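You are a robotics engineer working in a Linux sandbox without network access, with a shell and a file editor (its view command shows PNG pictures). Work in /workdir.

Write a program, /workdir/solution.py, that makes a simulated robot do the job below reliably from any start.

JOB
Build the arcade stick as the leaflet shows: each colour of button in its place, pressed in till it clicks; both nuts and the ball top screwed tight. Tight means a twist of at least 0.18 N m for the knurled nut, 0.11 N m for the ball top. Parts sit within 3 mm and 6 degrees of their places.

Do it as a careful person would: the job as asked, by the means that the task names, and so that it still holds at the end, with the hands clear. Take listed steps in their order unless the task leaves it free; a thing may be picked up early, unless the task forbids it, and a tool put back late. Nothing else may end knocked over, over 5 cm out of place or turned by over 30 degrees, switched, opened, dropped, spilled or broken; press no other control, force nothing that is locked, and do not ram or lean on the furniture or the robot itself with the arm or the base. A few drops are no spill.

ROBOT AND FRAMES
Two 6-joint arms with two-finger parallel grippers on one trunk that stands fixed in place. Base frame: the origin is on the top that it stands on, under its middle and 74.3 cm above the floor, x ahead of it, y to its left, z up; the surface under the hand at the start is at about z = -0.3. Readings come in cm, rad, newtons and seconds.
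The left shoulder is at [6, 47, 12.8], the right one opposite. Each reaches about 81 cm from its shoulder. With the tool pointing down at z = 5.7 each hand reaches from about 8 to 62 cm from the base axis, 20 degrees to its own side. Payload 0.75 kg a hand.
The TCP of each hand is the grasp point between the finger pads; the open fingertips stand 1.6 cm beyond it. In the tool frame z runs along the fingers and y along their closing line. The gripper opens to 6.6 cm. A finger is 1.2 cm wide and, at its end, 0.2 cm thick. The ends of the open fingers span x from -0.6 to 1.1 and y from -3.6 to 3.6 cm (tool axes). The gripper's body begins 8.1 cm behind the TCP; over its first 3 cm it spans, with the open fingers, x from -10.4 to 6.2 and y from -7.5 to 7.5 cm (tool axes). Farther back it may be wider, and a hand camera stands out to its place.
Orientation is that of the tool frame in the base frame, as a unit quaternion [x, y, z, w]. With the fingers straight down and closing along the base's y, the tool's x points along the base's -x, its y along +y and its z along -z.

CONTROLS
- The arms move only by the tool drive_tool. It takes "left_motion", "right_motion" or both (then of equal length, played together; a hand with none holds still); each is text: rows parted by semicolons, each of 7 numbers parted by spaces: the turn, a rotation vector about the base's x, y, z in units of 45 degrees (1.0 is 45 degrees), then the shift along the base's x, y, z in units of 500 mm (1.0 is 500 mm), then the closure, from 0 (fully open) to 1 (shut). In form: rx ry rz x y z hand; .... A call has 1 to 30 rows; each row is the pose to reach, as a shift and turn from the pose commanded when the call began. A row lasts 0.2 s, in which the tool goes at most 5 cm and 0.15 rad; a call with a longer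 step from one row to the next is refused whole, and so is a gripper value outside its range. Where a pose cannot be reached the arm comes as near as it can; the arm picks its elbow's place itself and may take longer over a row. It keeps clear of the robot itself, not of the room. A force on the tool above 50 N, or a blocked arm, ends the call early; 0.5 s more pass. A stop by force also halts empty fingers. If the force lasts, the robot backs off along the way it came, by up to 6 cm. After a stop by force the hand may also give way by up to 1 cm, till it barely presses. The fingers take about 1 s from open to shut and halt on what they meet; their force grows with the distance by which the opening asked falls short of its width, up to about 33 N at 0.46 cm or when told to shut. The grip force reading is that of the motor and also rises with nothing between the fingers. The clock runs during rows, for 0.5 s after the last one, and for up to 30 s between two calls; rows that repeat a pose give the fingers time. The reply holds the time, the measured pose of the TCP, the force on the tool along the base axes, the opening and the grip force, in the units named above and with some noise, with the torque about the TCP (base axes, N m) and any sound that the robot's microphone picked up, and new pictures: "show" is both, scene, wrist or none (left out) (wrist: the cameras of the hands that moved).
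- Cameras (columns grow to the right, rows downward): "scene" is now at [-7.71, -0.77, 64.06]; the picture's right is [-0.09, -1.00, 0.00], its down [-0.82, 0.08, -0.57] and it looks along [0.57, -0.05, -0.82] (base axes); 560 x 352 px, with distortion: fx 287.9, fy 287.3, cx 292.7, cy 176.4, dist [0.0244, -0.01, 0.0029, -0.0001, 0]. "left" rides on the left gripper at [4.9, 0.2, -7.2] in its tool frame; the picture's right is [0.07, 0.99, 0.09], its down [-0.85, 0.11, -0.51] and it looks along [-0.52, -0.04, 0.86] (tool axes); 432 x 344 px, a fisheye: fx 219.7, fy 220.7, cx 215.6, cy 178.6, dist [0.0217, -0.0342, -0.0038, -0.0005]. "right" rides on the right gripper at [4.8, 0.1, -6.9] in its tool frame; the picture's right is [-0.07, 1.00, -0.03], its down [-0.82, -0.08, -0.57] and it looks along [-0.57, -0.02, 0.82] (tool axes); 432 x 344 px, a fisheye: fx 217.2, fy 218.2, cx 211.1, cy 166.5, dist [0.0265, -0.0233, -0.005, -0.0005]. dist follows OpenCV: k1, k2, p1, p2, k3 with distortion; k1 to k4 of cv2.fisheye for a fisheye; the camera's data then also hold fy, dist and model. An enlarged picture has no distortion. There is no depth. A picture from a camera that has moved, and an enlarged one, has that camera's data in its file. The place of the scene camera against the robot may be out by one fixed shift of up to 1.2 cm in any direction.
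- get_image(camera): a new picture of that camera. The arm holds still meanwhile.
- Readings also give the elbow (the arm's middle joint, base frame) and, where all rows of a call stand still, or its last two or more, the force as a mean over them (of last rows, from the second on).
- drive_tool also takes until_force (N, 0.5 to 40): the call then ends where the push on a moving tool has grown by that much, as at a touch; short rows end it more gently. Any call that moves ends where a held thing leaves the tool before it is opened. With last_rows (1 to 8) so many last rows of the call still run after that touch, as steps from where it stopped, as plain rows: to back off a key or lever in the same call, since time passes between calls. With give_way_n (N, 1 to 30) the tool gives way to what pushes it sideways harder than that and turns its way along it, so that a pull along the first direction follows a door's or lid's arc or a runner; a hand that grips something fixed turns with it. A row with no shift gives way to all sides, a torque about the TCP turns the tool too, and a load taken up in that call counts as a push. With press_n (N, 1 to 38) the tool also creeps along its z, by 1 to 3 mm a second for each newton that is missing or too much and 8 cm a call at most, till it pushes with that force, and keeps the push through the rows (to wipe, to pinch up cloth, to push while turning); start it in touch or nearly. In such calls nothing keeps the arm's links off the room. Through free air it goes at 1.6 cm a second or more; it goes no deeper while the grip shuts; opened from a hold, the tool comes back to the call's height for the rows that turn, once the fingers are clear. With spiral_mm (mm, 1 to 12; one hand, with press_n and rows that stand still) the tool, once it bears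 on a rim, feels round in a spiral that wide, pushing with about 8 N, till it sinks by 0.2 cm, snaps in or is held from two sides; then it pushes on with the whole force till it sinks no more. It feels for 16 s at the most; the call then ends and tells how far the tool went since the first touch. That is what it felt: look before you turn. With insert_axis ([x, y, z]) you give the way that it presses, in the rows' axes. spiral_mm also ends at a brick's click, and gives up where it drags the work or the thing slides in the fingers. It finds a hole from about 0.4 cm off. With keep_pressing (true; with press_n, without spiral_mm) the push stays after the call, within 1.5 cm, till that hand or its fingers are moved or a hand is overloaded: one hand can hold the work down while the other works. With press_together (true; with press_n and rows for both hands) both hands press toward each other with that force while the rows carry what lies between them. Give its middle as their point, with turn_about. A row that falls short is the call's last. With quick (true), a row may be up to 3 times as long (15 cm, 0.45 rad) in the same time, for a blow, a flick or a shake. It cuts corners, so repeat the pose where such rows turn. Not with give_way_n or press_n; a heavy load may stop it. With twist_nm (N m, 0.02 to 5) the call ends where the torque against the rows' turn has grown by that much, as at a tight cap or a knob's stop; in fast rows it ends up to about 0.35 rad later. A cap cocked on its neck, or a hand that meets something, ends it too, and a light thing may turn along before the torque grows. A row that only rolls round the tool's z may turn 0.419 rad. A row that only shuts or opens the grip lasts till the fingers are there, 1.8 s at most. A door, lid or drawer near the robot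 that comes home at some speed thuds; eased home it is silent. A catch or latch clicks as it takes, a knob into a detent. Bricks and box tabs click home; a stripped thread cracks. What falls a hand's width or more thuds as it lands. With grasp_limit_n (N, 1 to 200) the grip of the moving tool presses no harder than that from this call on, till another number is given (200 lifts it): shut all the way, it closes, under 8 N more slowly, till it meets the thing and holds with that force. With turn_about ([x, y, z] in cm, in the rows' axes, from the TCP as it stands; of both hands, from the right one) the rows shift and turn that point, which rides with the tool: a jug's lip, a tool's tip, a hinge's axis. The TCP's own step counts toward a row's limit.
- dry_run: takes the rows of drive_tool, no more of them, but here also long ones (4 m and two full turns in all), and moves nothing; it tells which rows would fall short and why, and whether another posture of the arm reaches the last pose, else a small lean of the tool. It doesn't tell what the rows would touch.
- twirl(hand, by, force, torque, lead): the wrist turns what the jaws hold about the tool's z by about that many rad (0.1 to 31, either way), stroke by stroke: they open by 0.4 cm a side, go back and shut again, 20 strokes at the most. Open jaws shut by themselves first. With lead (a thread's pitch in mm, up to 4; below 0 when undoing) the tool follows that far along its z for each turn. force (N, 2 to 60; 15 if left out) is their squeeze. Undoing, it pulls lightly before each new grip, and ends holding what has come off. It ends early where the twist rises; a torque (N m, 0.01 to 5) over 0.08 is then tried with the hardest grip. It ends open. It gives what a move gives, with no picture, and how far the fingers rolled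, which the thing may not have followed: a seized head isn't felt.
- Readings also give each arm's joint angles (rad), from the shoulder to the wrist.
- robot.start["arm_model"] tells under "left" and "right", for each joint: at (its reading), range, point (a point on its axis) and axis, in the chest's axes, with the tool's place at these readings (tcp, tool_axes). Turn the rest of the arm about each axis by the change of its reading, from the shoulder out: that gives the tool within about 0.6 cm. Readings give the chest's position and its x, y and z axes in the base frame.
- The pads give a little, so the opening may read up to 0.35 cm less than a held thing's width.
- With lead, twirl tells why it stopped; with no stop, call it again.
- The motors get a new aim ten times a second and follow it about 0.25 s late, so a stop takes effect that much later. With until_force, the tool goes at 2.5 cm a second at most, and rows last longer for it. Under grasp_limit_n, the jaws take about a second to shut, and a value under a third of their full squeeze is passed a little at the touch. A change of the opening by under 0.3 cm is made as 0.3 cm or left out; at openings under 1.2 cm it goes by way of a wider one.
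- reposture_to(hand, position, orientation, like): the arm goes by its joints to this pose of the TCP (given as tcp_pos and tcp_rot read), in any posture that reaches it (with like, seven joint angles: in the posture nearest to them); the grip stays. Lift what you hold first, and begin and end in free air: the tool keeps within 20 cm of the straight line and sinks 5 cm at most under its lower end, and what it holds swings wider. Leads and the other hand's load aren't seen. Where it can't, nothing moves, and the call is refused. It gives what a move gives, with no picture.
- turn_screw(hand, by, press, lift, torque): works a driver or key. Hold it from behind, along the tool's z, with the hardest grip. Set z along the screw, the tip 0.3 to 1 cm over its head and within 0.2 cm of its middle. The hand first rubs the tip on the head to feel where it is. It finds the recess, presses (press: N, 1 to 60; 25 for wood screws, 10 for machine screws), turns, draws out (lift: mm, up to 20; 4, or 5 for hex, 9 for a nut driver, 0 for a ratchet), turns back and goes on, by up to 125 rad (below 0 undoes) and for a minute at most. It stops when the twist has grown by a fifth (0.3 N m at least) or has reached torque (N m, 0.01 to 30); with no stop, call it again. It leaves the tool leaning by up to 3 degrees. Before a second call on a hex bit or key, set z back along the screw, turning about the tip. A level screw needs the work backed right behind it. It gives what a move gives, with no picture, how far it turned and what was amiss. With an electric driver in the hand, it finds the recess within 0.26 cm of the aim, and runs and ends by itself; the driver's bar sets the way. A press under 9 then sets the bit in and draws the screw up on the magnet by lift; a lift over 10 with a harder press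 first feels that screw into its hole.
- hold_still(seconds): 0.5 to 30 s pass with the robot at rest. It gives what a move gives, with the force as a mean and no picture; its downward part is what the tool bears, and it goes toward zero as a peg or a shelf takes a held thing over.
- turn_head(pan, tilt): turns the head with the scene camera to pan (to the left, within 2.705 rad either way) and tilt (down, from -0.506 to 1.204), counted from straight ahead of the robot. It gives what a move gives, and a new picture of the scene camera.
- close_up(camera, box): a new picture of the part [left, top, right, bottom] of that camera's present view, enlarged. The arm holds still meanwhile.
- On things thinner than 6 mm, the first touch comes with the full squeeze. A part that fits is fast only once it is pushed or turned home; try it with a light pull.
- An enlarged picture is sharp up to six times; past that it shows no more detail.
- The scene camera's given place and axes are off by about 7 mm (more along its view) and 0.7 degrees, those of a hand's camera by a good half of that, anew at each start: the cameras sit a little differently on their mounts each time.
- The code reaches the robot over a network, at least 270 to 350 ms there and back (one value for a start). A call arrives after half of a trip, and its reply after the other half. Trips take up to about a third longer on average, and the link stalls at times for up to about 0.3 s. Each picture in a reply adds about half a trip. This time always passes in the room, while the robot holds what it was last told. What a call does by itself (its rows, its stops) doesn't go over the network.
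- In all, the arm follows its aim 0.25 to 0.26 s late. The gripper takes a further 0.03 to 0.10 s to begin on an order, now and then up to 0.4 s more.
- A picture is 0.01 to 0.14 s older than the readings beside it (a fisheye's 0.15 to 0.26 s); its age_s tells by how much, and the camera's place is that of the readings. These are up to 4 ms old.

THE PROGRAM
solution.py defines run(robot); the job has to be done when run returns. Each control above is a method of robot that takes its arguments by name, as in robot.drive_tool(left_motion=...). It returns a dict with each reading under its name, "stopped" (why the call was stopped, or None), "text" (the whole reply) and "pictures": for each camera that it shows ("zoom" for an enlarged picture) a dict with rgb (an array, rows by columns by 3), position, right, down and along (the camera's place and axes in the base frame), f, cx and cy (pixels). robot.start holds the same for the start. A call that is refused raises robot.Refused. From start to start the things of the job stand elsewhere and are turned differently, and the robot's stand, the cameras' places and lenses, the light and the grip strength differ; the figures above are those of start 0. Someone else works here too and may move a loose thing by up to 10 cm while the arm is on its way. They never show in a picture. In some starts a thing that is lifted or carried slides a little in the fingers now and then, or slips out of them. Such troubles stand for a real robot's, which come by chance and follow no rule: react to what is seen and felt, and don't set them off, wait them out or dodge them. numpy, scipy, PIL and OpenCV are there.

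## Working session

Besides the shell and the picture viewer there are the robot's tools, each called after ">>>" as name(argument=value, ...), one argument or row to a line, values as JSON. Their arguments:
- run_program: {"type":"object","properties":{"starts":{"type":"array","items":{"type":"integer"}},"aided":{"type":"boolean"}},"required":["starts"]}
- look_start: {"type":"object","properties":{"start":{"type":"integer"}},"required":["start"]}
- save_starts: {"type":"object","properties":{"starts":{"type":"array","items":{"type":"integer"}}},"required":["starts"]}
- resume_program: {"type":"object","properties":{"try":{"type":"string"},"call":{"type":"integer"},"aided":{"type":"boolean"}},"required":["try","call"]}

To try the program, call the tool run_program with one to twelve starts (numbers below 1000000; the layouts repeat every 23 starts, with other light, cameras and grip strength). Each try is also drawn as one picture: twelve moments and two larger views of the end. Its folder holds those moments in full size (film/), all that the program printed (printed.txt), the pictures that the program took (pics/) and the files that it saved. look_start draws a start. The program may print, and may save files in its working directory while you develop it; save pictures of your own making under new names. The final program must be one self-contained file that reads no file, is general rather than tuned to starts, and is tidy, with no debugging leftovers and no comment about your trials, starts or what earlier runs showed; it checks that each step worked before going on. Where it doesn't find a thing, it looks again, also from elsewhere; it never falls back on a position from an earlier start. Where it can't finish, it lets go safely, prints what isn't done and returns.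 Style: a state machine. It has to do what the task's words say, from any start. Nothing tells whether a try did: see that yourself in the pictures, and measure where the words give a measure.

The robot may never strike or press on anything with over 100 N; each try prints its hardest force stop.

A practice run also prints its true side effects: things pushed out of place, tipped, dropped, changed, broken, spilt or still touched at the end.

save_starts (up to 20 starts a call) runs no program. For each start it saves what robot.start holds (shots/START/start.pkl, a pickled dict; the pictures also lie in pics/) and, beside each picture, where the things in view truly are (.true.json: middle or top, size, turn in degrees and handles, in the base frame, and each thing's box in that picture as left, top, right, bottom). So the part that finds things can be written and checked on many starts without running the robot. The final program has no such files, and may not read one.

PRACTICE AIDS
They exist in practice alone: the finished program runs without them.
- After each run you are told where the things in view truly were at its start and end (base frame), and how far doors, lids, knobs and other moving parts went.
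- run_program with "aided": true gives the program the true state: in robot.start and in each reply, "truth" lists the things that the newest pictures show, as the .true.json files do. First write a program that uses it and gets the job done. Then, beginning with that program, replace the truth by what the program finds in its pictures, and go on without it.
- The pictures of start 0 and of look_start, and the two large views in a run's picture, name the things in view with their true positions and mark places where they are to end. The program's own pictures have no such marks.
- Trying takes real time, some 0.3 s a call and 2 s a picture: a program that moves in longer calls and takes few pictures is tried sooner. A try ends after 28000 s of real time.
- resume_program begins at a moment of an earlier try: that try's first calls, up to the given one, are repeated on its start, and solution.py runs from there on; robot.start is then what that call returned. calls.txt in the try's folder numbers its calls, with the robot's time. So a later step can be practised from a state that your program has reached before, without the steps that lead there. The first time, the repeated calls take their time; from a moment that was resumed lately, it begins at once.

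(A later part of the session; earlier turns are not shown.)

```bash
cd /workdir; cat src/33_head.py src/34_room.py src/40_calibration.py src/42_case.py src/43_leaflet.py src/44_parts.py
```

```text
class Head:
    """The head with the scene camera."""

    def __init__(self, link):
        self.link = link
        self.whole = View(link.readings["pictures"]["scene"])
        self.shift, self.twist = np.zeros(3), np.eye(3)

    def place(self, view):
        view.pose = pose(view.told[:3, 3] + self.shift, view.told[:3, :3] @ self.twist)
        return view

    def correct(self, view, true_pose):
        """Learns the camera's error from a picture whose true pose is known."""
        self.shift, self.twist = true_pose[:3, 3] - view.told[:3, 3], view.told[:3, :3].T @ true_pose[:3, :3]
        self.place(self.whole)

    def turn(self, pan, tilt):
        self.whole = self.place(View(self.link.call("turn_head", pan=pan, tilt=tilt)["pictures"]["scene"]))
        return self.whole

    def zoom(self, pixels, margin=1.0):
        """An enlarged picture that holds these pixels."""
        size = np.array([self.whole.width, self.whole.height])
        low, high = pixels.min(0), pixels.max(0)
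        return self.place(self.link.close_up("scene", (low + high) / 2,
                                             size * max(*((high - low) / size * margin), 1 / 7) / 2, size))

    def look(self, points):
        """An enlarged picture that holds these points; the head turns to them if it has to."""
        if not self.whole.shows(self.whole.project(points), margin=10).all():
            way = points.mean(0) - self.whole.eye
            self.turn(float(np.clip(math.atan2(way[1], way[0] + 15), -1.2, 1.2)),
                      float(np.clip(math.atan2(-way[2], length(way[:2])), 0.3, 1.2)))
        return self.zoom(self.whole.project(points))
# --------------------------------------------------------------------------
# Keeping clear of things
# --------------------------------------------------------------------------


def grid(xs, ys, zs, radius):
    return np.array([(*point, radius) for point in itertools.product(xs, ys, zs)], float)


# Balls (x, y, z, radius) in the tool frame: the rail, the body, the bracket and the camera.
HAND = np.vstack([grid((-1.0, 2.0), (-6.2, -3.1, 0, 3.1, 6.2), (-9.4,), 1.6),
                  grid((0.3,), (0,), (-12.5, -16.0, -20.0), 3.8),
                  grid((-8.6,), (-1, 1), (-11.5, -13.5), 2.4),
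                  grid((-5.0,), (0,), (-13.5,), 2.4),
                  grid((5.4,), (0,), (-7.8,), 1.4)])
TRUNK = [(Shape(Prism(5.4, -1.0, 3.5)), np.eye(4)),
         (Shape(Prism((2.2, 1.7), 0.0, 45.0, corner=0.5)), pose(rotation=turn(-0.2 * Y)))]
ARM_BASE = Shape(Prism(10.0, -1.0, 1.0), Prism(7.5, -1.0, 8.5), Prism(6.0, 0.0, 17.0))
# The room about the trunk and about an arm's foot that the robot keeps its hands out of, give or take GUARD_DOUBT.
TRUNK_GUARD = Shape(Prism((4.1, 5.3), -9.0, 5.8, at=(1.0, 0.0)), Prism(2.2, 0.0, 30.0, at=(-1.0, 0.0)))
ARM_GUARD = Shape(Prism((11.6, 10.1), -9.0, 7.7, corner=9.6, at=(-0.4, 0.0)), Prism(5.2, 0.0, 37.0))
GUARD_DOUBT = 1.3


def finger_balls(opening):
    """Points all over the two fingers, as balls without size."""
    tip, root, back = Fingers.BODY.reshape(3, 4, 3)
    layers = np.array([tip + (root - tip) * share for share in (0, 0.15, 0.3, 0.5, 0.75, 1)] + [back])
    points = np.vstack([*layers, (layers[:, 2] + layers[:, 3]) / 2])
    points = np.vstack(Fingers(opening).both(points))
    return np.c_[points, np.zeros(len(points))]


def arm_balls(arm, posture, load):
    """Balls that make up the forearm, the hand, and the load that rides with the tool."""
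    tool, joints, _ = arm.chain.chain(posture)
    hand = np.vstack([HAND, load])
    forearm = np.linspace(joints[2], joints[4], 7)[:-1]
    return np.vstack([carry(tool, hand[:, :3]), forearm]), np.r_[hand[:, 3], np.full(6, 3.2)]


def leeway(arm, posture):
    """About how far the hand stays from the room that the robot guards."""
    hand = np.vstack([HAND, np.c_[np.vstack(Fingers(FULL_OPENING).both(Fingers.BODY)), np.zeros(24)]])
    balls = carry(arm.chain.forward(posture - arm.offsets), hand[:, :3]), hand[:, 3]
    return clearance(balls, [(TRUNK_GUARD, pose()), (ARM_GUARD, pose(arm.foot))])


def clearance(balls, obstacles):
    """The least gap between balls and obstacles, which are pairs of a shape and its pose."""
    points, radii = balls
    least = 5.0
    for shape, frame in obstacles:
        local = carry(inverse(frame), points)
        near = (np.linalg.norm(local[:, :2], axis=1) - radii < shape.radius + least) \
            & (local[:, 2] - radii < shape.height + least)
        if near.any():
            least = min(least, float((shape.distance(local[near]) - radii[near]).min()))
    return least
# --------------------------------------------------------------------------
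# Calibration: joint offsets, camera mounts, and the case's pose and size
# --------------------------------------------------------------------------

OFFSET_DOUBT = np.radians([1.8, 1.2, 1.6, 3.5, 2.2, 3.0])
MOUNT_DOUBT = np.array([0.35, 0.35, 0.5, 0.007, 0.007, 0.007])
ARM_PLAY = np.array([0.05, 0.05, 0.05, 0.0025, 0.0025, 0.0025])
FINGER_PLAY = np.array([0.01, 0.01, 0.02, 0.001, 0.001, 0.001])


def camera_weight(seen, information, play):
    """Weights for errors of a camera's pose, from the fit of a thing that it sees at this pose."""
    rotation, position = seen[:3, :3], seen[:3, 3]
    adjoint = np.block([[rotation, np.cross(position, rotation.T).T], [np.zeros((3, 3)), rotation]])
    doubt = 4 * adjoint @ np.linalg.inv(information + np.eye(6)) @ adjoint.T + np.diag(play**2)
    return np.linalg.cholesky(np.linalg.inv(doubt)).T


def contrast_share(view, shape, frame):
    """The share of a shape's edge points that have dark on one side and light on the other."""
    _, pixels, normals, _ = outline_in(view, shape, frame)
    sides = view.sample(pixels[:, None] + normals[:, None] * [[2.5], [-2.5]]).mean(2) + 5
    shown = view.shows(pixels)
    return float((shown & (sides.max(1) > 1.4 * sides.min(1))).sum() / max(shown.sum(), 1))


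class Calibration:
    """Makes the hands' sightings of the case, and of their own fingers, agree."""

    def __init__(self, arms, case, scale):
        self.arms, self.case, self.scale = arms, case, scale
        self.guess = np.r_[case[:3, 3], yaw_of(case), scale]
        self.values = np.r_[np.zeros(12 * len(arms)), self.guess]
        self.case_sightings, self.finger_sightings = [], {}
        self.finger_merits = dict.fromkeys(arms, 0.0)

    def sight_case(self, arm, view):
        """Learns from a picture of the case, and tells whether the case was found in it."""
        fit = search_case(view, PANEL.scaled(self.scale), self.case, 4.0)
        if fit.support < 0.55:
            return False
        seen = inverse(view.pose) @ fit.frame
        weight = camera_weight(seen, fit.information, ARM_PLAY)
        nominal = pose(seen[:3, 3] / self.scale, seen)
        self.case_sightings.append((arm, arm.joints, inverse(arm.told) @ view.told, nominal, weight))
        self._solve()
        return True

    def sight_fingers(self, arm):
        """Learns how a camera sits on its hand, if a new picture shows the fingers better than those before."""
        view, fingers = arm.look(half_angle=0.52), Fingers(arm.opening)
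        view.clear[:] = 1

        def merit(fit):
            return fit.support * contrast_share(view, fingers, fit.frame)

        starts = [shifted(arm.tool, view.pose[:3, 2] * farther) for farther in np.linspace(-1.5, 1.5, 11)]
        fit = max((track(view, fingers, start, (0.5, 0.5, 0.5, 0.007, 0.007, 0.007), 0.9) for start in starts),
                  key=merit)
        if merit(fit) > self.finger_merits[arm]:
            self.finger_merits[arm] = merit(fit)
            seen = inverse(view.pose) @ fit.frame
            weight = camera_weight(seen, fit.information, FINGER_PLAY)
            self.finger_sightings[arm] = inverse(arm.told) @ view.told, inverse(seen), weight
            self._solve()

    def weed(self):
        """Drops the sightings of the case that disagree with the others, and tells how many they were."""
        dropped = 0
        while True:
            misfits = np.abs(self._misfits(self.values)[-6 * len(self.case_sightings):]).reshape(-1, 6).max(1)
            if misfits.max() < 6:
                return dropped
            del self.case_sightings[misfits.argmax()]
            dropped += 1
            self._solve()

    def _misfits(self, values):
        errors = dict(zip(self.arms, values[:-5].reshape(-1, 2, 6)))
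        case, scale = upright(values[-5:-2], values[-2]), values[-1]
        misfits = [(values[-5:] - self.guess) / [1.5, 1.5, 1.0, 0.03, 0.04]]
        for offsets, mount_error in errors.values():
            misfits += [offsets / OFFSET_DOUBT, mount_error / MOUNT_DOUBT]
        for arm, (mount, camera, weight) in self.finger_sightings.items():
            misfits.append(weight @ step_between(camera, nudged(mount, errors[arm][1])))
        for arm, joints, mount, nominal, weight in self.case_sightings:
            offsets, mount_error = errors[arm]
            by_arm = nudged(arm.chain.forward(joints + offsets) @ mount, mount_error)
            by_sight = case @ inverse(pose(nominal[:3, 3] * scale, nominal))
            misfits.append(weight @ step_between(by_sight, by_arm))
        return np.concatenate(misfits)

    def _solve(self):
        self.values = least_squares(self._misfits, self.values, x_scale="jac", loss="soft_l1",
                                    f_scale=3.0, max_nfev=25).x
        for arm, (offsets, mount_error) in zip(self.arms, self.values[:-5].reshape(-1, 2, 6)):
            arm.offsets, arm.mount_error = offsets, mount_error
        self.case, self.scale = upright(self.values[-5:-2], self.values[-2]), self.values[-1]
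# --------------------------------------------------------------------------
# Finding the case
# --------------------------------------------------------------------------

LOOSE = (1.5, 1.5, 1.5, 0.08, 0.08, 0.08)


def level_grid(xs, ys, height):
    """Points of a level plane as an image: columns go along x and rows along y."""
    x, y = np.meshgrid(xs, ys)
    return np.dstack([x, y, np.full_like(x, height)])


def blueness(rgb):
    return (rgb[..., 2] - (rgb[..., 0] + rgb[..., 1]) / 2) / (rgb.mean(-1) + 25)


def guess_case(view, height):
    """The case's rough pose and size, by the blue of its panel, in a whole scene picture."""
    cell = 0.5
    plane = level_grid(np.arange(-10, 85, cell), np.arange(-60, 60, cell), height)
    pixels = view.project(plane)
    blue = blueness(view.sample(pixels))
    blue = np.clip(blue - np.median(blue), 0, 0.4) * view.shows(pixels)
    flat = level_grid(np.arange(-44, 45) * cell, np.arange(-44, 45) * cell, -0.5)
    best = (-1.0,)
    for yaw, scale in itertools.product(np.radians(np.arange(0, 360, 3)), (0.94, 1.0, 1.06)):
        local = flat @ turn(Z * yaw) / scale
        panel = (CASE_BODY.distance(local) < 0) & (CASE_OPENINGS.distance(local) > 0)
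        match = cv2.matchTemplate(blue.astype(np.float32), panel.astype(np.float32), cv2.TM_CCOEFF_NORMED)
        _, merit, _, (column, row) = cv2.minMaxLoc(match)
        if merit > best[0]:
            best = (merit, upright(plane[row + 44, column + 44], yaw), scale)
    return best[1:]


def search_case(view, panel, frame, reach):
    """Fits the panel from a pose that may be some centimetres and degrees off."""
    starts = []
    for yaw, farther in itertools.product((-0.06, -0.03, 0, 0.03, 0.06), (-0.04, 0, 0.04)):
        turned = shifted(nudged(frame, (0, 0, 0, 0, 0, yaw)), (carry(frame, 4.0 * X) - view.eye) * farther)
        starts += likely_poses(view, panel, turned, reach, 2)
    starts.sort(key=lambda start: -start[0])
    best = Fit(frame)
    for _, start in starts[:6]:
        fit = refine(view, panel, start, LOOSE, reaches=(12, 10, 8, 6, 5, 4, 3, 2, 2))
        best = max(best, fit, key=lambda fit: fit.support)
        if best.support > 0.85:
            break
    return best
# --------------------------------------------------------------------------
# Reading the leaflet; its frame lies in its lower right corner, z toward the reader
# --------------------------------------------------------------------------

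SHEET = Shape(Prism((22.0, 15.5), -1.0, 0.0, corner=0.1, at=(-21.3, 15.2)))
SHEET_LEAN = 0.53
DRAWING_MIDDLE, DRAWING_SCALE = np.array([-8.9, 4.55, 0.0]), 0.359
PANEL_CORNERS = np.array([(-16, 9.5), (16, 9.5), (16, -9.5), (-16, -9.5)], np.float32)
INKS = {"red": (1, 0.33, 0.35), "orange": (1, 0.55, 0.35), "yellow": (1, 0.83, 0.3),
        "green": (0.5, 1, 0.6), "blue": (0.35, 0.62, 1), "plain": (1, 1, 1)}


def blue_patches(view, least_area):
    """Outlines of the dark blue patches in a picture, the largest first."""
    rgb = cv2.GaussianBlur(view.rgb, (0, 0), 0.7)
    bright = rgb[rgb.min(2) >= np.percentile(rgb.min(2), 70)].mean(0)
    rgb = rgb / bright * 200
    blue = (blueness(rgb) > 0.17) & (rgb.mean(2) < 105) & (view.clear > 0)
    blue = cv2.morphologyEx(blue.astype(np.uint8), cv2.MORPH_CLOSE, np.ones((3, 3), np.uint8))
    outlines = map(cv2.convexHull, cv2.findContours(blue, cv2.RETR_EXTERNAL, cv2.CHAIN_APPROX_SIMPLE)[0])
    outlines = [outline[:, 0] for outline in outlines if cv2.contourArea(outline) > least_area]
    return sorted(outlines, key=cv2.contourArea, reverse=True)


def name_inks(colours):
    """The kit's buttons matched to ten printed colours, and the worst misfit."""
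    paints, worst = [], 0.0
    for printed, names in ((colours[:2], SMALL_BUTTON.paints), (colours[2:], LARGE_BUTTON.paints * 2)):
        misfit = np.linalg.norm(unit(printed)[:, None] - unit([INKS[name] for name in names]), axis=2)
        rows, columns = linear_sum_assignment(misfit**2)
        paints += [names[column] for column in columns]
        worst = max(worst, misfit[rows, columns].max())
    return paints, worst


def read_drawing(view):
    """The buttons' paints, and the drawing's corners, if the picture shows the stick from above."""
    ring = np.array([(math.cos(a), math.sin(a)) for a in np.arange(12) * math.pi / 6])
    places = np.array(SMALL_HOLES + LARGE_HOLES)[:, None] + np.vstack([0.25 * ring, 0.6 * ring])
    white = view.rgb[view.rgb.min(2) >= np.percentile(view.rgb.min(2), 80)].mean(0)
    for outline in blue_patches(view, 0.04 * view.width * view.height):
        box = cv2.boxPoints(cv2.minAreaRect(outline))
        outward = [unit(box[i] - box[i - 1]) + unit(box[i] - box[i - 3]) for i in range(4)]
        for first in range(4):
            corners = np.float32([outline[np.argmax(outline @ way)] for way in np.roll(outward, first, axis=0)])
            pixels = cv2.perspectiveTransform(places, cv2.getPerspectiveTransform(PANEL_CORNERS, corners))
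            paints, misfit = name_inks(np.median(view.sample(pixels), axis=1) / white)
            if misfit < 0.3:
                return paints, corners
    return None


def locate_sheet(view, corners, table):
    """The leaflet's shape and pose by the corners of its drawing, and their misfit."""
    drawn = DRAWING_MIDDLE + DRAWING_SCALE * np.c_[PANEL_CORNERS, np.zeros(4)]

    def frame_of(x, y, yaw, lean, _size):
        return pose((x, y, table), turn(Z * yaw) @ turn(X * (math.pi / 2 - lean)))

    def misfits(values):
        pixels = view.project(carry(frame_of(*values), drawn * values[4]))
        return np.r_[(pixels - corners).ravel() / 2, (values[3] - SHEET_LEAN) / 0.03, (values[4] - 1) / 0.1]

    right, left = view.on_level(corners[2:], table + 1.0)
    yaw = math.atan2(right[1] - left[1], right[0] - left[0])
    result = least_squares(misfits, [right[0], right[1], yaw, SHEET_LEAN, 1.0])
    return (SHEET.scaled(result.x[4]), frame_of(*result.x)), length(result.fun)
# --------------------------------------------------------------------------
# Finding loose parts
# --------------------------------------------------------------------------

PAINTS = ("other", "plain", "black", "red", "orange", "yellow", "green", "blue")
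# The range of each colour's hue, and its least saturation.
COLOURS = {"red": (-25, 13, 0.42), "orange": (13, 36, 0.48), "yellow": (36, 80, 0.34),
           "green": (95, 175, 0.28), "blue": (180, 222, 0.42)}


@dataclass(eq=False)
class Part:
    """A part of the kit, and where it was last seen."""

    kind: Kind
    paint: str
    shape: Shape
    frame: np.ndarray
    merit: float = 1.0

    @property
    def spot(self):
        return self.frame[:3, 3]

    @property
    def middle(self):
        return carry(self.frame, Z * self.shape.height / 2)

    def same_as(self, other):
        return (self.kind, self.paint) == (other.kind, other.paint) and length(self.spot - other.spot) < 1.0


def paints_of(rgb, white):
    """The index in PAINTS for each pixel of an image, given how a plain surface looks in it."""
    hue, saturation, value = cv2.split(cv2.cvtColor((rgb / white).astype(np.float32), cv2.COLOR_RGB2HSV))
    hue = wrap(hue - 120, 360) + 120
    paints = np.where(saturation < 0.24, PAINTS.index("plain"), 0).astype(np.uint8)
    paints[value < 0.42] = PAINTS.index("black")
    for name, (low, high, least) in COLOURS.items():
        paints[(hue > low) & (hue <= high) & (saturation > least) & (saturation * value > 0.13)] = PAINTS.index(name)
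    return paints


def paint_map(view):
    """The paints of a picture that mostly shows the plain table."""
    smooth = cv2.GaussianBlur(view.rgb, (0, 0), 0.8)
    pixels = smooth[view.clear > 0] if view.clear.mean() > 0.05 else smooth.reshape(-1, 3)
    brightness = pixels.max(1)
    plain = (pixels.min(1) > 0.65 * brightness) & (brightness > 0.5 * np.percentile(brightness, 90))
    return paints_of(smooth, np.median(pixels[plain] if plain.any() else pixels, axis=0) + 1)


def paint_shares(view, paints, shape, frame):
    """The share of each paint within a shape's outline."""
    inside = np.zeros_like(paints)
    for piece in shape.solids:
        cv2.fillConvexPoly(inside, cv2.convexHull(np.rint(view.project(carry(frame, piece.hull()))).astype(np.int32)), 1)
    inside = cv2.erode(inside, np.ones((3, 3), np.uint8)) & view.clear
    counts = np.bincount(paints[inside > 0], minlength=len(PAINTS))
    return dict(zip(PAINTS, counts / max(counts.sum(), 1)))


def lying_doubt(kind, aside, height):
    """The doubt about the pose of a part that stands on its foot."""
    return (aside, aside, height, 0.008, 0.008, 0.2 if kind.period else 1e-4)


def judge(view, paints, kind, shape, start):
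    """The part that the picture shows near a pose, with a merit from 0 to 1."""
    fit = refine(view, shape, start, lying_doubt(kind, 1.0, 0.3), reaches=(6, 4, 3, 2, 2))
    shares = paint_shares(view, paints, shape, fit.frame)
    paint = max(kind.paints, key=shares.get)
    if kind is BALL:
        # But for its middle, the washer looks like the ball from above.
        middle = Shape(Sphere(0.3 * shape.radius, shape.height - shape.radius))
        shares[paint] = min(shares[paint], paint_shares(view, paints, middle, fit.frame)[paint])
    shown = view.shows(outline_in(view, shape, fit.frame)[1]).mean()
    support = min(fit.support, fit.least_support / 0.85)
    return Part(kind, paint, shape, fit.frame, support * min(1, shares[paint] / 0.7) ** 2 * min(1, shown / 0.6))


def find_parts(view, shapes, table, scale, spots, reach):
    """All that looks like a part within reach of these spots on the table."""
    paints, found = paint_map(view), []
    for spot in spots:
        pixel = view.project(spot + Z)
        half = (reach + 1.5) * view.pixels_per_cm(spot)
        (left, top), (right, bottom) = np.maximum([pixel - half, pixel + half], 0).astype(int)
        window = np.s_[top:bottom, left:right]
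        clear = view.clear[window] > 0
        if (view.edge_maps(1)[:EDGE_LAYERS, top:bottom, left:right].max(0)[clear] > 0.5).sum() < 12:
            continue
        present = np.bincount(paints[window][clear], minlength=len(PAINTS)) > view.pixels_per_cm(spot) ** 2
        for kind, shape in shapes.items():
            if not any(present[PAINTS.index(paint)] for paint in kind.paints):
                continue
            yaws = np.arange(0, kind.period, 0.65 / shape.radius) if kind.period else [0.0]
            starts = []
            for level, yaw in itertools.product(LEVELS.get(kind, (0.0,)), yaws):
                frame = upright([spot[0], spot[1], table + level * scale], yaw)
                starts += likely_poses(view, shape, frame, reach, 3, anywhere=True)
            starts.sort(key=lambda start: -start[0])
            found += [judge(view, paints, kind, shape, start) for merit, start in starts[:3] if merit > 0.2]
    return [part for part in found if part.merit > 0.35]


def distinct(parts):
    """Of the parts that would take up the same room, the likeliest."""
    kept = []
    for part in sorted(parts, key=lambda part: -part.merit):
        if all(length((part.spot - other.spot)[:2]) > 0.8 * (part.shape.core + other.shape.core) for other in kept):
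            kept.append(part)
    return kept
```

```bash
cd /workdir; cat src/50_bench.py src/52_planning.py src/60_moves.py
```

```text
# --------------------------------------------------------------------------
# What is known about the things on the table
# --------------------------------------------------------------------------

TABLE_TOP = Shape(Prism(200.0, -5.0, 0.0))


class CaseLost(Setback):
    """A hand's camera does not show the case where it was."""


class Bench:
    """The case, the leaflet and the parts, as they were last seen."""

    def __init__(self, arms, case, scale):
        self.case, self.scale = case, scale
        self.table = case[2, 3] - CASE_HEIGHT * scale
        self.panel, self.body = PANEL.scaled(scale), CASE_BODY.scaled(scale)
        self.studs = Shape(*(Prism(0.3, 0, STUD_HEIGHT, at=stud) for stud in STUDS)).scaled(scale)
        self.shapes = {kind: kind.shape.scaled(scale) for kind in KINDS}
        self.fixtures = TRUNK + [(ARM_BASE, pose(arm.foot)) for arm in arms]
        self.loose, self.fitted, self.missed, self.rests = [], [], [], []

    def seat(self, step, height=None):
        """The pose of a step's part when it is home, or at another height over the panel."""
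        return self.case @ pose(np.r_[step.place, step.home if height is None else height] * self.scale)

    def under(self, part):
        return np.r_[part.spot[:2], self.table]

    def fitted_parts(self, except_at=None):
        return [(self.shapes[step.kind], self.seat(step)) for step in self.fitted if step.place != except_at]

    def obstacles(self, part=None, step=None):
        """All that is in a hand's way, but for the part that it takes, its rest, and the seat that it fills."""
        things = [(other.shape, other.frame) for other in self.loose if other is not part]
        things += self.fixtures + [(TABLE_TOP, pose(Z * (self.table - 1.5)))]
        if part is None or clearance((self.under(part)[None], np.zeros(1)), self.rests) > 0.5:
            things += self.rests
        if step is None:
            return things + self.fitted_parts() + [(self.body, self.case), (self.studs, self.case)]
        return things + self.fitted_parts(step.place) + [(self.body, shifted(self.case, -1.5 * Z))]

    def find(self, view, spots, reach):
        """The loose parts that a picture shows near some spots."""
        cover_all(view, self.fixtures + self.fitted_parts() + [(self.studs, self.case)])
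        view.cover(carry(self.case, self.body.pieces[0].ring(0)))
        spots = np.c_[np.array(spots)[:, :2], np.full(len(spots), self.table)]
        parts = find_parts(view, self.shapes, self.table, self.scale, spots, reach)
        solid = self.fixtures + [(self.body, self.case)]
        return distinct(part for part in parts
                        if clearance((part.middle[None], np.array([part.shape.core])), solid) > -0.8)

    def knows(self, part):
        return any(part.same_as(known) for known in self.loose)

    def forget(self, part):
        """Gives up a part's place. What is seen there again counts for less."""
        self.loose = [other for other in self.loose if other is not part]
        self.missed.append(part)

    def note(self, parts, outdating=False):
        """Adds parts that were seen. Those from a better view outdate what was known at their spots."""
        for part in parts:
            part.merit *= 0.85 ** sum(part.same_as(other) for other in self.missed)
        better = [part for part in parts if outdating and part.merit > 0.65]
        kept = [old for old in self.loose if all(length((old.spot - new.spot)[:2]) > 2 for new in better)]
        self.loose = distinct(kept + [part for part in parts if part.merit > 0.45])
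        self.rests = self.rests or self.locate_rests()[:1]

    def locate_rests(self):
        """Where the wooden rest must stand to bear a plate and a washer that were seen."""
        rests = []
        for plate, washer in itertools.permutations(self.loose, 2):
            way = (self.under(washer) - self.under(plate)) / self.scale
            if (plate.kind, washer.kind) == (PLATE, WASHER) and abs(length(way) - length(PEG)) < 1:
                rests.append((REST.scaled(self.scale), pose(self.under(plate), turn_between(PEG, way))))
        return rests

    def sight_part(self, view, part, frame):
        """A loose part as a picture shows it near a pose, or None."""
        cover_all(view, self.fixtures)
        view.cover(carry(self.case, self.body.pieces[0].ring(0)))
        paints, fit = paint_map(view), track(view, part.shape, frame, lying_doubt(part.kind, 1.5, 0.3), 2.0)
        seen = [judge(view, paints, part.kind, part.shape, fit.frame)]
        if seen[0].merit < 0.75:
            seen += find_parts(view, {part.kind: part.shape}, self.table, self.scale, [frame[:3, 3]], 2.5)
        return max((other for other in seen if other.merit > 0.5 and other.paint == part.paint),
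                   key=lambda other: other.merit, default=None)

    def showing(self, *kinds):
        """The pieces of some fitted parts that stand out over the panel, in the case's frame."""
        pieces = [piece.moved(np.r_[step.place, step.home] * self.scale)
                  for step in self.fitted if step.kind in kinds for piece in self.shapes[step.kind].solids]
        return [piece for piece in pieces if piece.top > 0]

    def sight_case(self, view):
        """Brings the case's pose in line with a picture of a hand's camera."""
        clear = view.clear.copy()
        cover_all(view, [(self.shapes[step.kind], self.seat(step)) for step in self.fitted
                         if step.kind not in (STICK, GATE, PLATE)], border=1)
        landmarks = Shape(*self.panel.pieces, *self.studs.pieces, *self.showing(STICK, PLATE))
        fit = track(view, landmarks, self.case, (0.5, 0.5, 0.3, 0.005, 0.005, 0.02), 0.8)
        if fit.support < 0.55:
            fit = search_case(view, landmarks, self.case, 4.0)
        if fit.support < 0.5 or fit.count < 20:
            raise CaseLost("the case is not where it was")
        spread = (0.07, 0.07, 0.02, 0.001, 0.001, 0.008)
        self.case = refine(view, self.panel, fit.frame, spread, reaches=(4, 3, 2)).frame
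        view.clear = clear
        return fit

    def sight_shaft(self, view):
        """Shifts the case's pose to where a picture shows the shaft in its washer and its sleeve."""
        shaft = Shape(*self.showing(STICK, WASHER, SLEEVE))
        self.case = track(view, shaft, self.case, (0.12, 0.12, 1e-3, 1e-4, 1e-4, 1e-4), 0.25).frame


def cover_all(view, things, border=3):
    for shape, frame in things:
        for piece in shape.solids:
            view.cover(carry(frame, piece.hull()), border)
# --------------------------------------------------------------------------
# Planning grips and routes
# --------------------------------------------------------------------------

LEANS = (0.0, 0.08, 0.16, -0.16, 0.26, -0.26, 0.38, -0.38, 0.52)
# A grip is a lean, and how far short of a part's middle the fingers stay. Short grips only serve
# to fetch a part from close by the robot's body.
FITTING_GRIPS = [(lean, 0.0) for lean in LEANS]
FETCHING_GRIPS = FITTING_GRIPS + [(-0.52, 0.0), *itertools.product((-0.38, -0.52, -0.66), (0.35, 0.7))]
LEAN_COST, RELAY_COST = 8.0, 4.0
GRIP_DEPTH = 0.8
# After three quarters of a turn the fingers close across their last line, and so centre the hand both ways.
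FULL_STROKE = 1.5 * math.pi
HARMLESS_LEAN = 0.09
LONGEST_REACH = 70.0
HOVER, DRAG_LIFT = 1.3, CASE_HEIGHT + 3.0
DESCENT = 3.5  # after so long a way straight down, the joints stick in a way that can be foreseen


@dataclass
class Carry:
    """A plan to take a part from one pose to another; hold is the tool's pose in the part's frame."""

    cost: float
    arm: Arm
    part: Part
    hold: np.ndarray
    source: np.ndarray
    target: np.ndarray
    lift: float  # so far over its hold the hand stops to look at the part
    width: float  # between the fingers; 0 if they stay shut and drag the part
    step: Step = None


def hold_for(kind, scale, lean, skew=0.0, short=0.0):
    """The tool's pose in the frame of a part that it holds, leaning about the fingers' closing line."""
    rotation = turn(-Y * lean) @ DOWN
    height = kind.tips * scale + GRIP_DEPTH * math.cos(lean) + 0.6 * abs(math.sin(lean))
    return upright(Z * height, skew) @ pose(X * short - rotation @ Z * (FINGERTIP - GRIP_DEPTH), rotation)


def stance_cost(arm, tool, lift, fingers, obstacles):
    """How awkward it is to bring the tool down to a pose from some way above it."""
    high = arm.chain.reach(shifted(tool, Z * lift))
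    low = None if high is None else arm.chain.reach(tool)
    if low is None:
        return math.inf
    room = min(clearance(arm_balls(arm, posture, fingers), obstacles) for posture in (low, (low + high) / 2))
    spare = leeway(arm, low)
    if room < 0.1 or spare < -GUARD_DOUBT / 2:
        return math.inf
    failures = sum(length(step_between(tool, bad) * [0.5, 0.5, 0.5, 5, 5, 3]) < 1 for bad in arm.bad_stances)
    unsteadiness = 1 / math.sin(high[2] / 2)
    return (2.0 * max(1.5 - room, 0) ** 2 + 2.0 * max(GUARD_DOUBT + 0.5 - spare, 0) ** 2
            + 1.5 * max(unsteadiness - 2.0, 0) ** 1.5 + 0.15 * low[5] ** 2 + 4.0 * failures)


def best_stance(arm, kind, frame, hold, lift, opening, obstacles):
    """The cost and the pose of the handiest among a part's poses that look the same."""
    fingers = finger_balls(min(opening, FULL_OPENING))
    first = 0.0 if kind.period else arm.bearing(frame[:3, 3]) - yaw_of(frame)
    frames = [nudged(frame, (0, 0, 0, 0, 0, first + yaw)) for yaw in np.arange(0, 6.28, kind.period or math.pi / 8)]
    stances = sorted(((stance_cost(arm, turned @ hold, lift, fingers, obstacles), turned) for turned in frames),
                     key=lambda stance: stance[0])
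    for cost, turned in stances[:3]:
        if cost == math.inf:
            break
        tool = turned @ hold
        if leeway(arm, arm.chain.reach(tool)) > GUARD_DOUBT + 1.0 or arm.admits(tool, lift + DESCENT):
            return cost, turned
    return math.inf, None


def plan_carry(bench, arm, part, target, step=None, source=None):
    """The best way for one arm to take a part to its seat, or to a pose on the table, or None."""
    kind, best = part.kind, None
    source = part.frame if source is None else source
    if max(length((frame[:3, 3] - arm.chain.shoulder)[:2]) for frame in (source, target)) > LONGEST_REACH:
        return None
    width, lift = kind.width * bench.scale, part.shape.height - kind.tips * bench.scale + 2.2
    drop = 2.0 if step is None else (step.entry + HOVER - lowest_held(step)) * bench.scale + 0.1
    at_source, at_target = bench.obstacles(part), bench.obstacles(part, step)
    for (lean, short), skew in itertools.product(FITTING_GRIPS if step else FETCHING_GRIPS, kind.skews):
        cost = LEAN_COST * (abs(lean) + short) + abs(skew)
        if best and cost > best.cost:
            continue
        hold = hold_for(kind, bench.scale, lean, skew, short)
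        put_cost, put = best_stance(arm, kind, target, hold, drop, width + 0.8, at_target)
        if put_cost == math.inf:
            continue
        take_cost, take = best_stance(arm, kind, source, hold, lift, width + 1.4, at_source)
        cost += put_cost + take_cost
        if cost < (best.cost if best else math.inf):
            best = Carry(cost, arm, part, hold, take, put, lift, width, step)
    return best


def lowest_floor(step):
    """The height over the panel of what lies round a part's seat."""
    return 0.5 if step.home > 0.4 else 0.0


def lowest_held(step):
    """The least height of a part's foot over the panel at which the fingers still have room."""
    return max(step.home, lowest_floor(step) - step.kind.tips + 0.1)


def plan_fitting(bench, arms, part, step, source=None):
    target = bench.seat(step, lowest_held(step))
    return cheapest(plan_carry(bench, arm, part, target, step, source) for arm in arms)


def free_spots(bench, part, near):
    """Poses on the table with room all round for a part, the nearest to a point first."""
    obstacles = [thing for thing in bench.obstacles(part) if thing[0] is not TABLE_TOP] + bench.rests
    spots = grid(np.arange(6.0, 50, 3), np.arange(-36.0, 37, 3), (bench.table,), 0)[:, :3]
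    room = np.array([clearance((spot[None] + Z, np.array([part.shape.radius])), obstacles) for spot in spots])
    costs = np.linalg.norm((spots - near)[:, :2], axis=1) - 4 * room
    return [upright(spots[i]) for i in np.argsort(costs) if room[i] > 1.5]


def plan_relay(bench, arms, part, step):
    """The best way to put a part on a spot from which an arm can take it on to its seat, or None."""
    givers = [arm for arm in arms if plan_carry(bench, arm, part, part.frame)]
    nearby = part.spot + 12 * unit(30 * X - part.spot)
    spots = free_spots(bench, part, nearby)[:9:3] + free_spots(bench, part, 18 * X)[:30:3] if givers else []
    plans = []
    for spot, yaw in itertools.product(spots, np.arange(0, part.kind.period or 0.1, math.pi / 4)):
        target = nudged(spot, (0, 0, 0, 0, 0, yaw))
        onward = plan_fitting(bench, arms, part, step, source=target)
        plan = onward and cheapest(plan_carry(bench, arm, part, target) for arm in givers)
        if plan:
            plan.cost += RELAY_COST + onward.cost
            plans.append(plan)
            if onward.cost < 2.5:
                break
    return cheapest(plans)


def lower_corner(tool):
    """The point of the shut fingertips, in the tool's frame, that meets a level face first."""
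    return np.array([0.22 - 0.5 * np.clip(tool[2, 0] / 0.08, -1, 1), 0.0, FINGERTIP])


def plan_drag(bench, arm, part, target):
    """The best way for one arm to draw the plate to a pose, with a corner of the fingertips in its middle hole."""
    obstacles, plans = bench.obstacles(part), []
    for lean, yaw in itertools.product((-0.38, 0.38), np.arange(16) * math.pi / 8):
        rotation = turn(Z * yaw) @ turn(-Y * lean) @ DOWN
        hold = pose(-rotation @ lower_corner(rotation), rotation)
        cost = sum(stance_cost(arm, frame @ hold, DRAG_LIFT, finger_balls(0.0), obstacles)
                   for frame in (part.frame, blend(part.frame, target, 0.5), target)) / 3
        if cost < math.inf:
            plans.append(Carry(cost, arm, part, hold, part.frame, target, DRAG_LIFT, 0.0))
    return cheapest(plans)


def plan_drawing_out(bench, arms, part, step):
    """The best drag that takes the plate from where the fingers have no room to where they have, or None."""
    lying = upright(bench.under(part), yaw_of(part.frame))

    def meets(things, shift, depth):
        rim = carry(lying, Prism(part.shape.pieces[0].half - depth, 0, 0, corner=0.5).ring(0.2)) + shift
        return clearance((rim, np.zeros(len(rim))), things) < 0

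    # The rest is light: the plate's fall may have pushed it aside, and the drag may brush it.
    while meets(bench.rests, 0.0, 0.0):
        bench.rests = [(shape, shifted(frame, 0.3 * unit((frame - lying)[:3, 3]))) for shape, frame in bench.rests]
    others = [thing for thing in bench.obstacles(part) if all(thing is not rest for rest in bench.rests)]
    options = []
    for angle in yaw_of(bench.case) + np.arange(16) * math.pi / 8:
        for shift in np.outer(np.arange(3, 25, 3), turn(Z * angle) @ X):
            if meets(others, shift, 0.3) or meets(bench.rests, shift, 1.2):
                break
            onward = plan_fitting(bench, arms, part, step, source=shifted(part.frame, shift))
            if onward:
                options.append((onward.cost + 0.1 * length(shift), shifted(part.frame, shift)))
    for cost, target in sorted(options, key=lambda option: option[0]):
        plan = cheapest(plan_drag(bench, arm, part, target) for arm in arms)
        if plan:
            plan.cost += cost + RELAY_COST / 2
            return plan
    return None


def plan_setting_down(bench, arm, part, hold):
    """A pose on the table for a part that is in the hand."""
    for spot in free_spots(bench, part, arm.tool[:3, 3] + 15 * unit(arm.foot - arm.tool[:3, 3]))[::2]:
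        put = best_stance(arm, part.kind, spot, hold, 2.0, FULL_OPENING, bench.obstacles())[1]
        if put is not None and length(spot[:3, 3] - arm.foot) > 22:
            return put
    raise Setback(f"there is no room to put the {part.kind.name} down")


def plan_turning(bench, arm, step):
    """The angle of the strokes in which an arm can screw a part, and the tool's pose where they begin."""
    foot = bench.seat(step, step.home + 0.1)[:3, 3]
    lift = bench.shapes[step.kind].height - step.kind.tips * bench.scale + 1.5
    for lean in np.arange(0, max(LEANS), 0.02):
        tool = upright(foot, arm.bearing(foot)) @ hold_for(step.kind, bench.scale, lean)
        if arm.chain.reach(shifted(tool, Z * lift + 0.3 * unit(foot - arm.foot))) is not None:
            stroke = FULL_STROKE if lean < HARMLESS_LEAN else 2 * math.asin(HARMLESS_LEAN / lean)
            return stroke, nudged(tool, (0, 0, 0, 0, 0, -stroke / 2)), lift
    raise Unhandy(f"no hand can turn the {step}")


def cheapest(plans):
    return min(filter(None, plans), key=lambda plan: plan.cost, default=None)


def raised(arm, posture, height, drawn_in):
    """The tool's pose at a height over a posture, as far out as the arm easily reaches there."""
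    tool = arm.chain.forward(posture)
    inward = (arm.chain.shoulder - tool[:3, 3]) * [1, 1, 0]
    for back in np.arange(min(drawn_in, max(length(inward) - 28, 0)), 30):
        goal = shifted(tool, Z * max(height - tool[2, 3], 0) + unit(inward) * back)
        joints = arm.chain.solve(goal, posture)
        if joints is not None and joints[2] >= min(posture[2], 0.5) - 0.01:
            return goal
    raise Setback("the hand cannot be raised")


def route(arm, goal, load, obstacles):
    """Postures that take the tool up, over all obstacles, and down to a pose."""
    start, end = arm.posture, arm.chain.reach(goal)
    if end is None:
        raise Unhandy("a pose is out of reach")

    def room(postures):
        return min(clearance(arm_balls(arm, posture, load), obstacles) for posture in postures)

    best = (-math.inf, None)
    for height, drawn_in in ((7, 0), (10, 0), (13, 0), (17, 0), (21, 0), (21, 10), (27, 20)):
        up = arm.line(start, raised(arm, start, height, drawn_in))
        over = arm.chain.solve(raised(arm, end, max(height, goal[2, 3] + DESCENT), drawn_in), end)
        across = arm.swing(up[-1], over) + [over]
        down = arm.line(over, goal)
        margin = min(room(across) - 2.2, room(up) - min(room([start]), 1.0) + 0.3,
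                     room(down) - min(room([end]), 1.0) + 0.3)
        best = max(best, (margin, up + across + down), key=lambda option: option[0])
        if margin > 0:
            break
    if best[0] < -1.2:
        raise Setback("there is no free way for the hand")
    return best[1]
# --------------------------------------------------------------------------
# Moves of a hand
# --------------------------------------------------------------------------

DIP = 0.006  # how far the shoulder's aim leads when the hand feels its way down


def travel(arm, goal, obstacles, load=()):
    """Takes the hand through free air to a pose; load is the balls that make up what it holds."""
    arm.follow(route(arm, goal, np.vstack([finger_balls(arm.opening), *load]), obstacles))


def park(arm, obstacles):
    """Takes the hand out of the way of the other hand and of the head's camera."""
    goal = pose([30.0, 1.25 * arm.chain.shoulder[1], 27.0], DOWN)
    if length(step_between(arm.tool, goal)[:3]) > 6:
        travel(arm, goal, obstacles)


def rise(arm, height):
    """Lifts the TCP to a height, however deep its last command lay."""
    goal = raised(arm, arm.posture, height, 0)
    for _ in range(7):
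        if arm.tool[2, 3] > height - 0.4:
            return
        arm.move(goal, 1.5)
    raise Setback("the hand does not come up")


def settle(arm, goal, aside, height, tries=5):
    """Repeats a move until the tool rests near enough to a pose, and tells whether it does."""
    far_off = False
    for _ in range(tries):
        arm.move(goal, 1.2)
        miss = arm.tool[:3, 3] - goal[:3, 3]
        was_far_off, far_off = far_off, max(miss[2], length(miss[:2])) > 0.7
        if miss[2] > 2.0 or (far_off and was_far_off):
            raise Setback("something is in the hand's way")
        if length(miss[:2]) < aside and abs(miss[2]) < height:
            return True
    return False


def touch_down(arm, firmness=2):
    """Lowers the hand, which is all but in touch, till it bears lightly on what lies under it."""
    stalls = 0
    for _ in range(5 + firmness):
        height = arm.tool[2, 3]
        arm.sink(carry(arm.tool, Z * FINGERTIP), np.zeros(3), DIP * (1.3 + 0.8 * stalls))
        stalls = stalls + 1 if arm.tool[2, 3] > height - 0.08 else 0
        if stalls == firmness:
            return


def viewpoint(arm, target, back, aside, height, roll, obstacles):
    """A pose from which the hand's camera sees a point, as near as can be to the one described."""
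    foot, bearing = arm.foot, arm.bearing(target)
    distance = length((target - foot)[:2]) - back
    for nearer in range(0, 24, 2):
        tool = pose(foot + turn(Z * bearing) @ [distance - nearer, aside, height], turn(Z * (bearing + roll)) @ DOWN)
        lean = turn_vector(turn_between(tool[:3, :3] @ [-0.4, 0, 0.92], target - carry(tool, arm.mount[:3, 3])))
        tool = pose(tool[:3, 3], turn(lean * 0.55 / max(length(lean), 0.55)) @ tool[:3, :3])
        posture = arm.chain.reach(tool)
        if posture is not None and posture[2] > 0.6 \
                and clearance(arm_balls(arm, posture, finger_balls(FULL_OPENING)), obstacles) > 3:
            return tool
    return None
```

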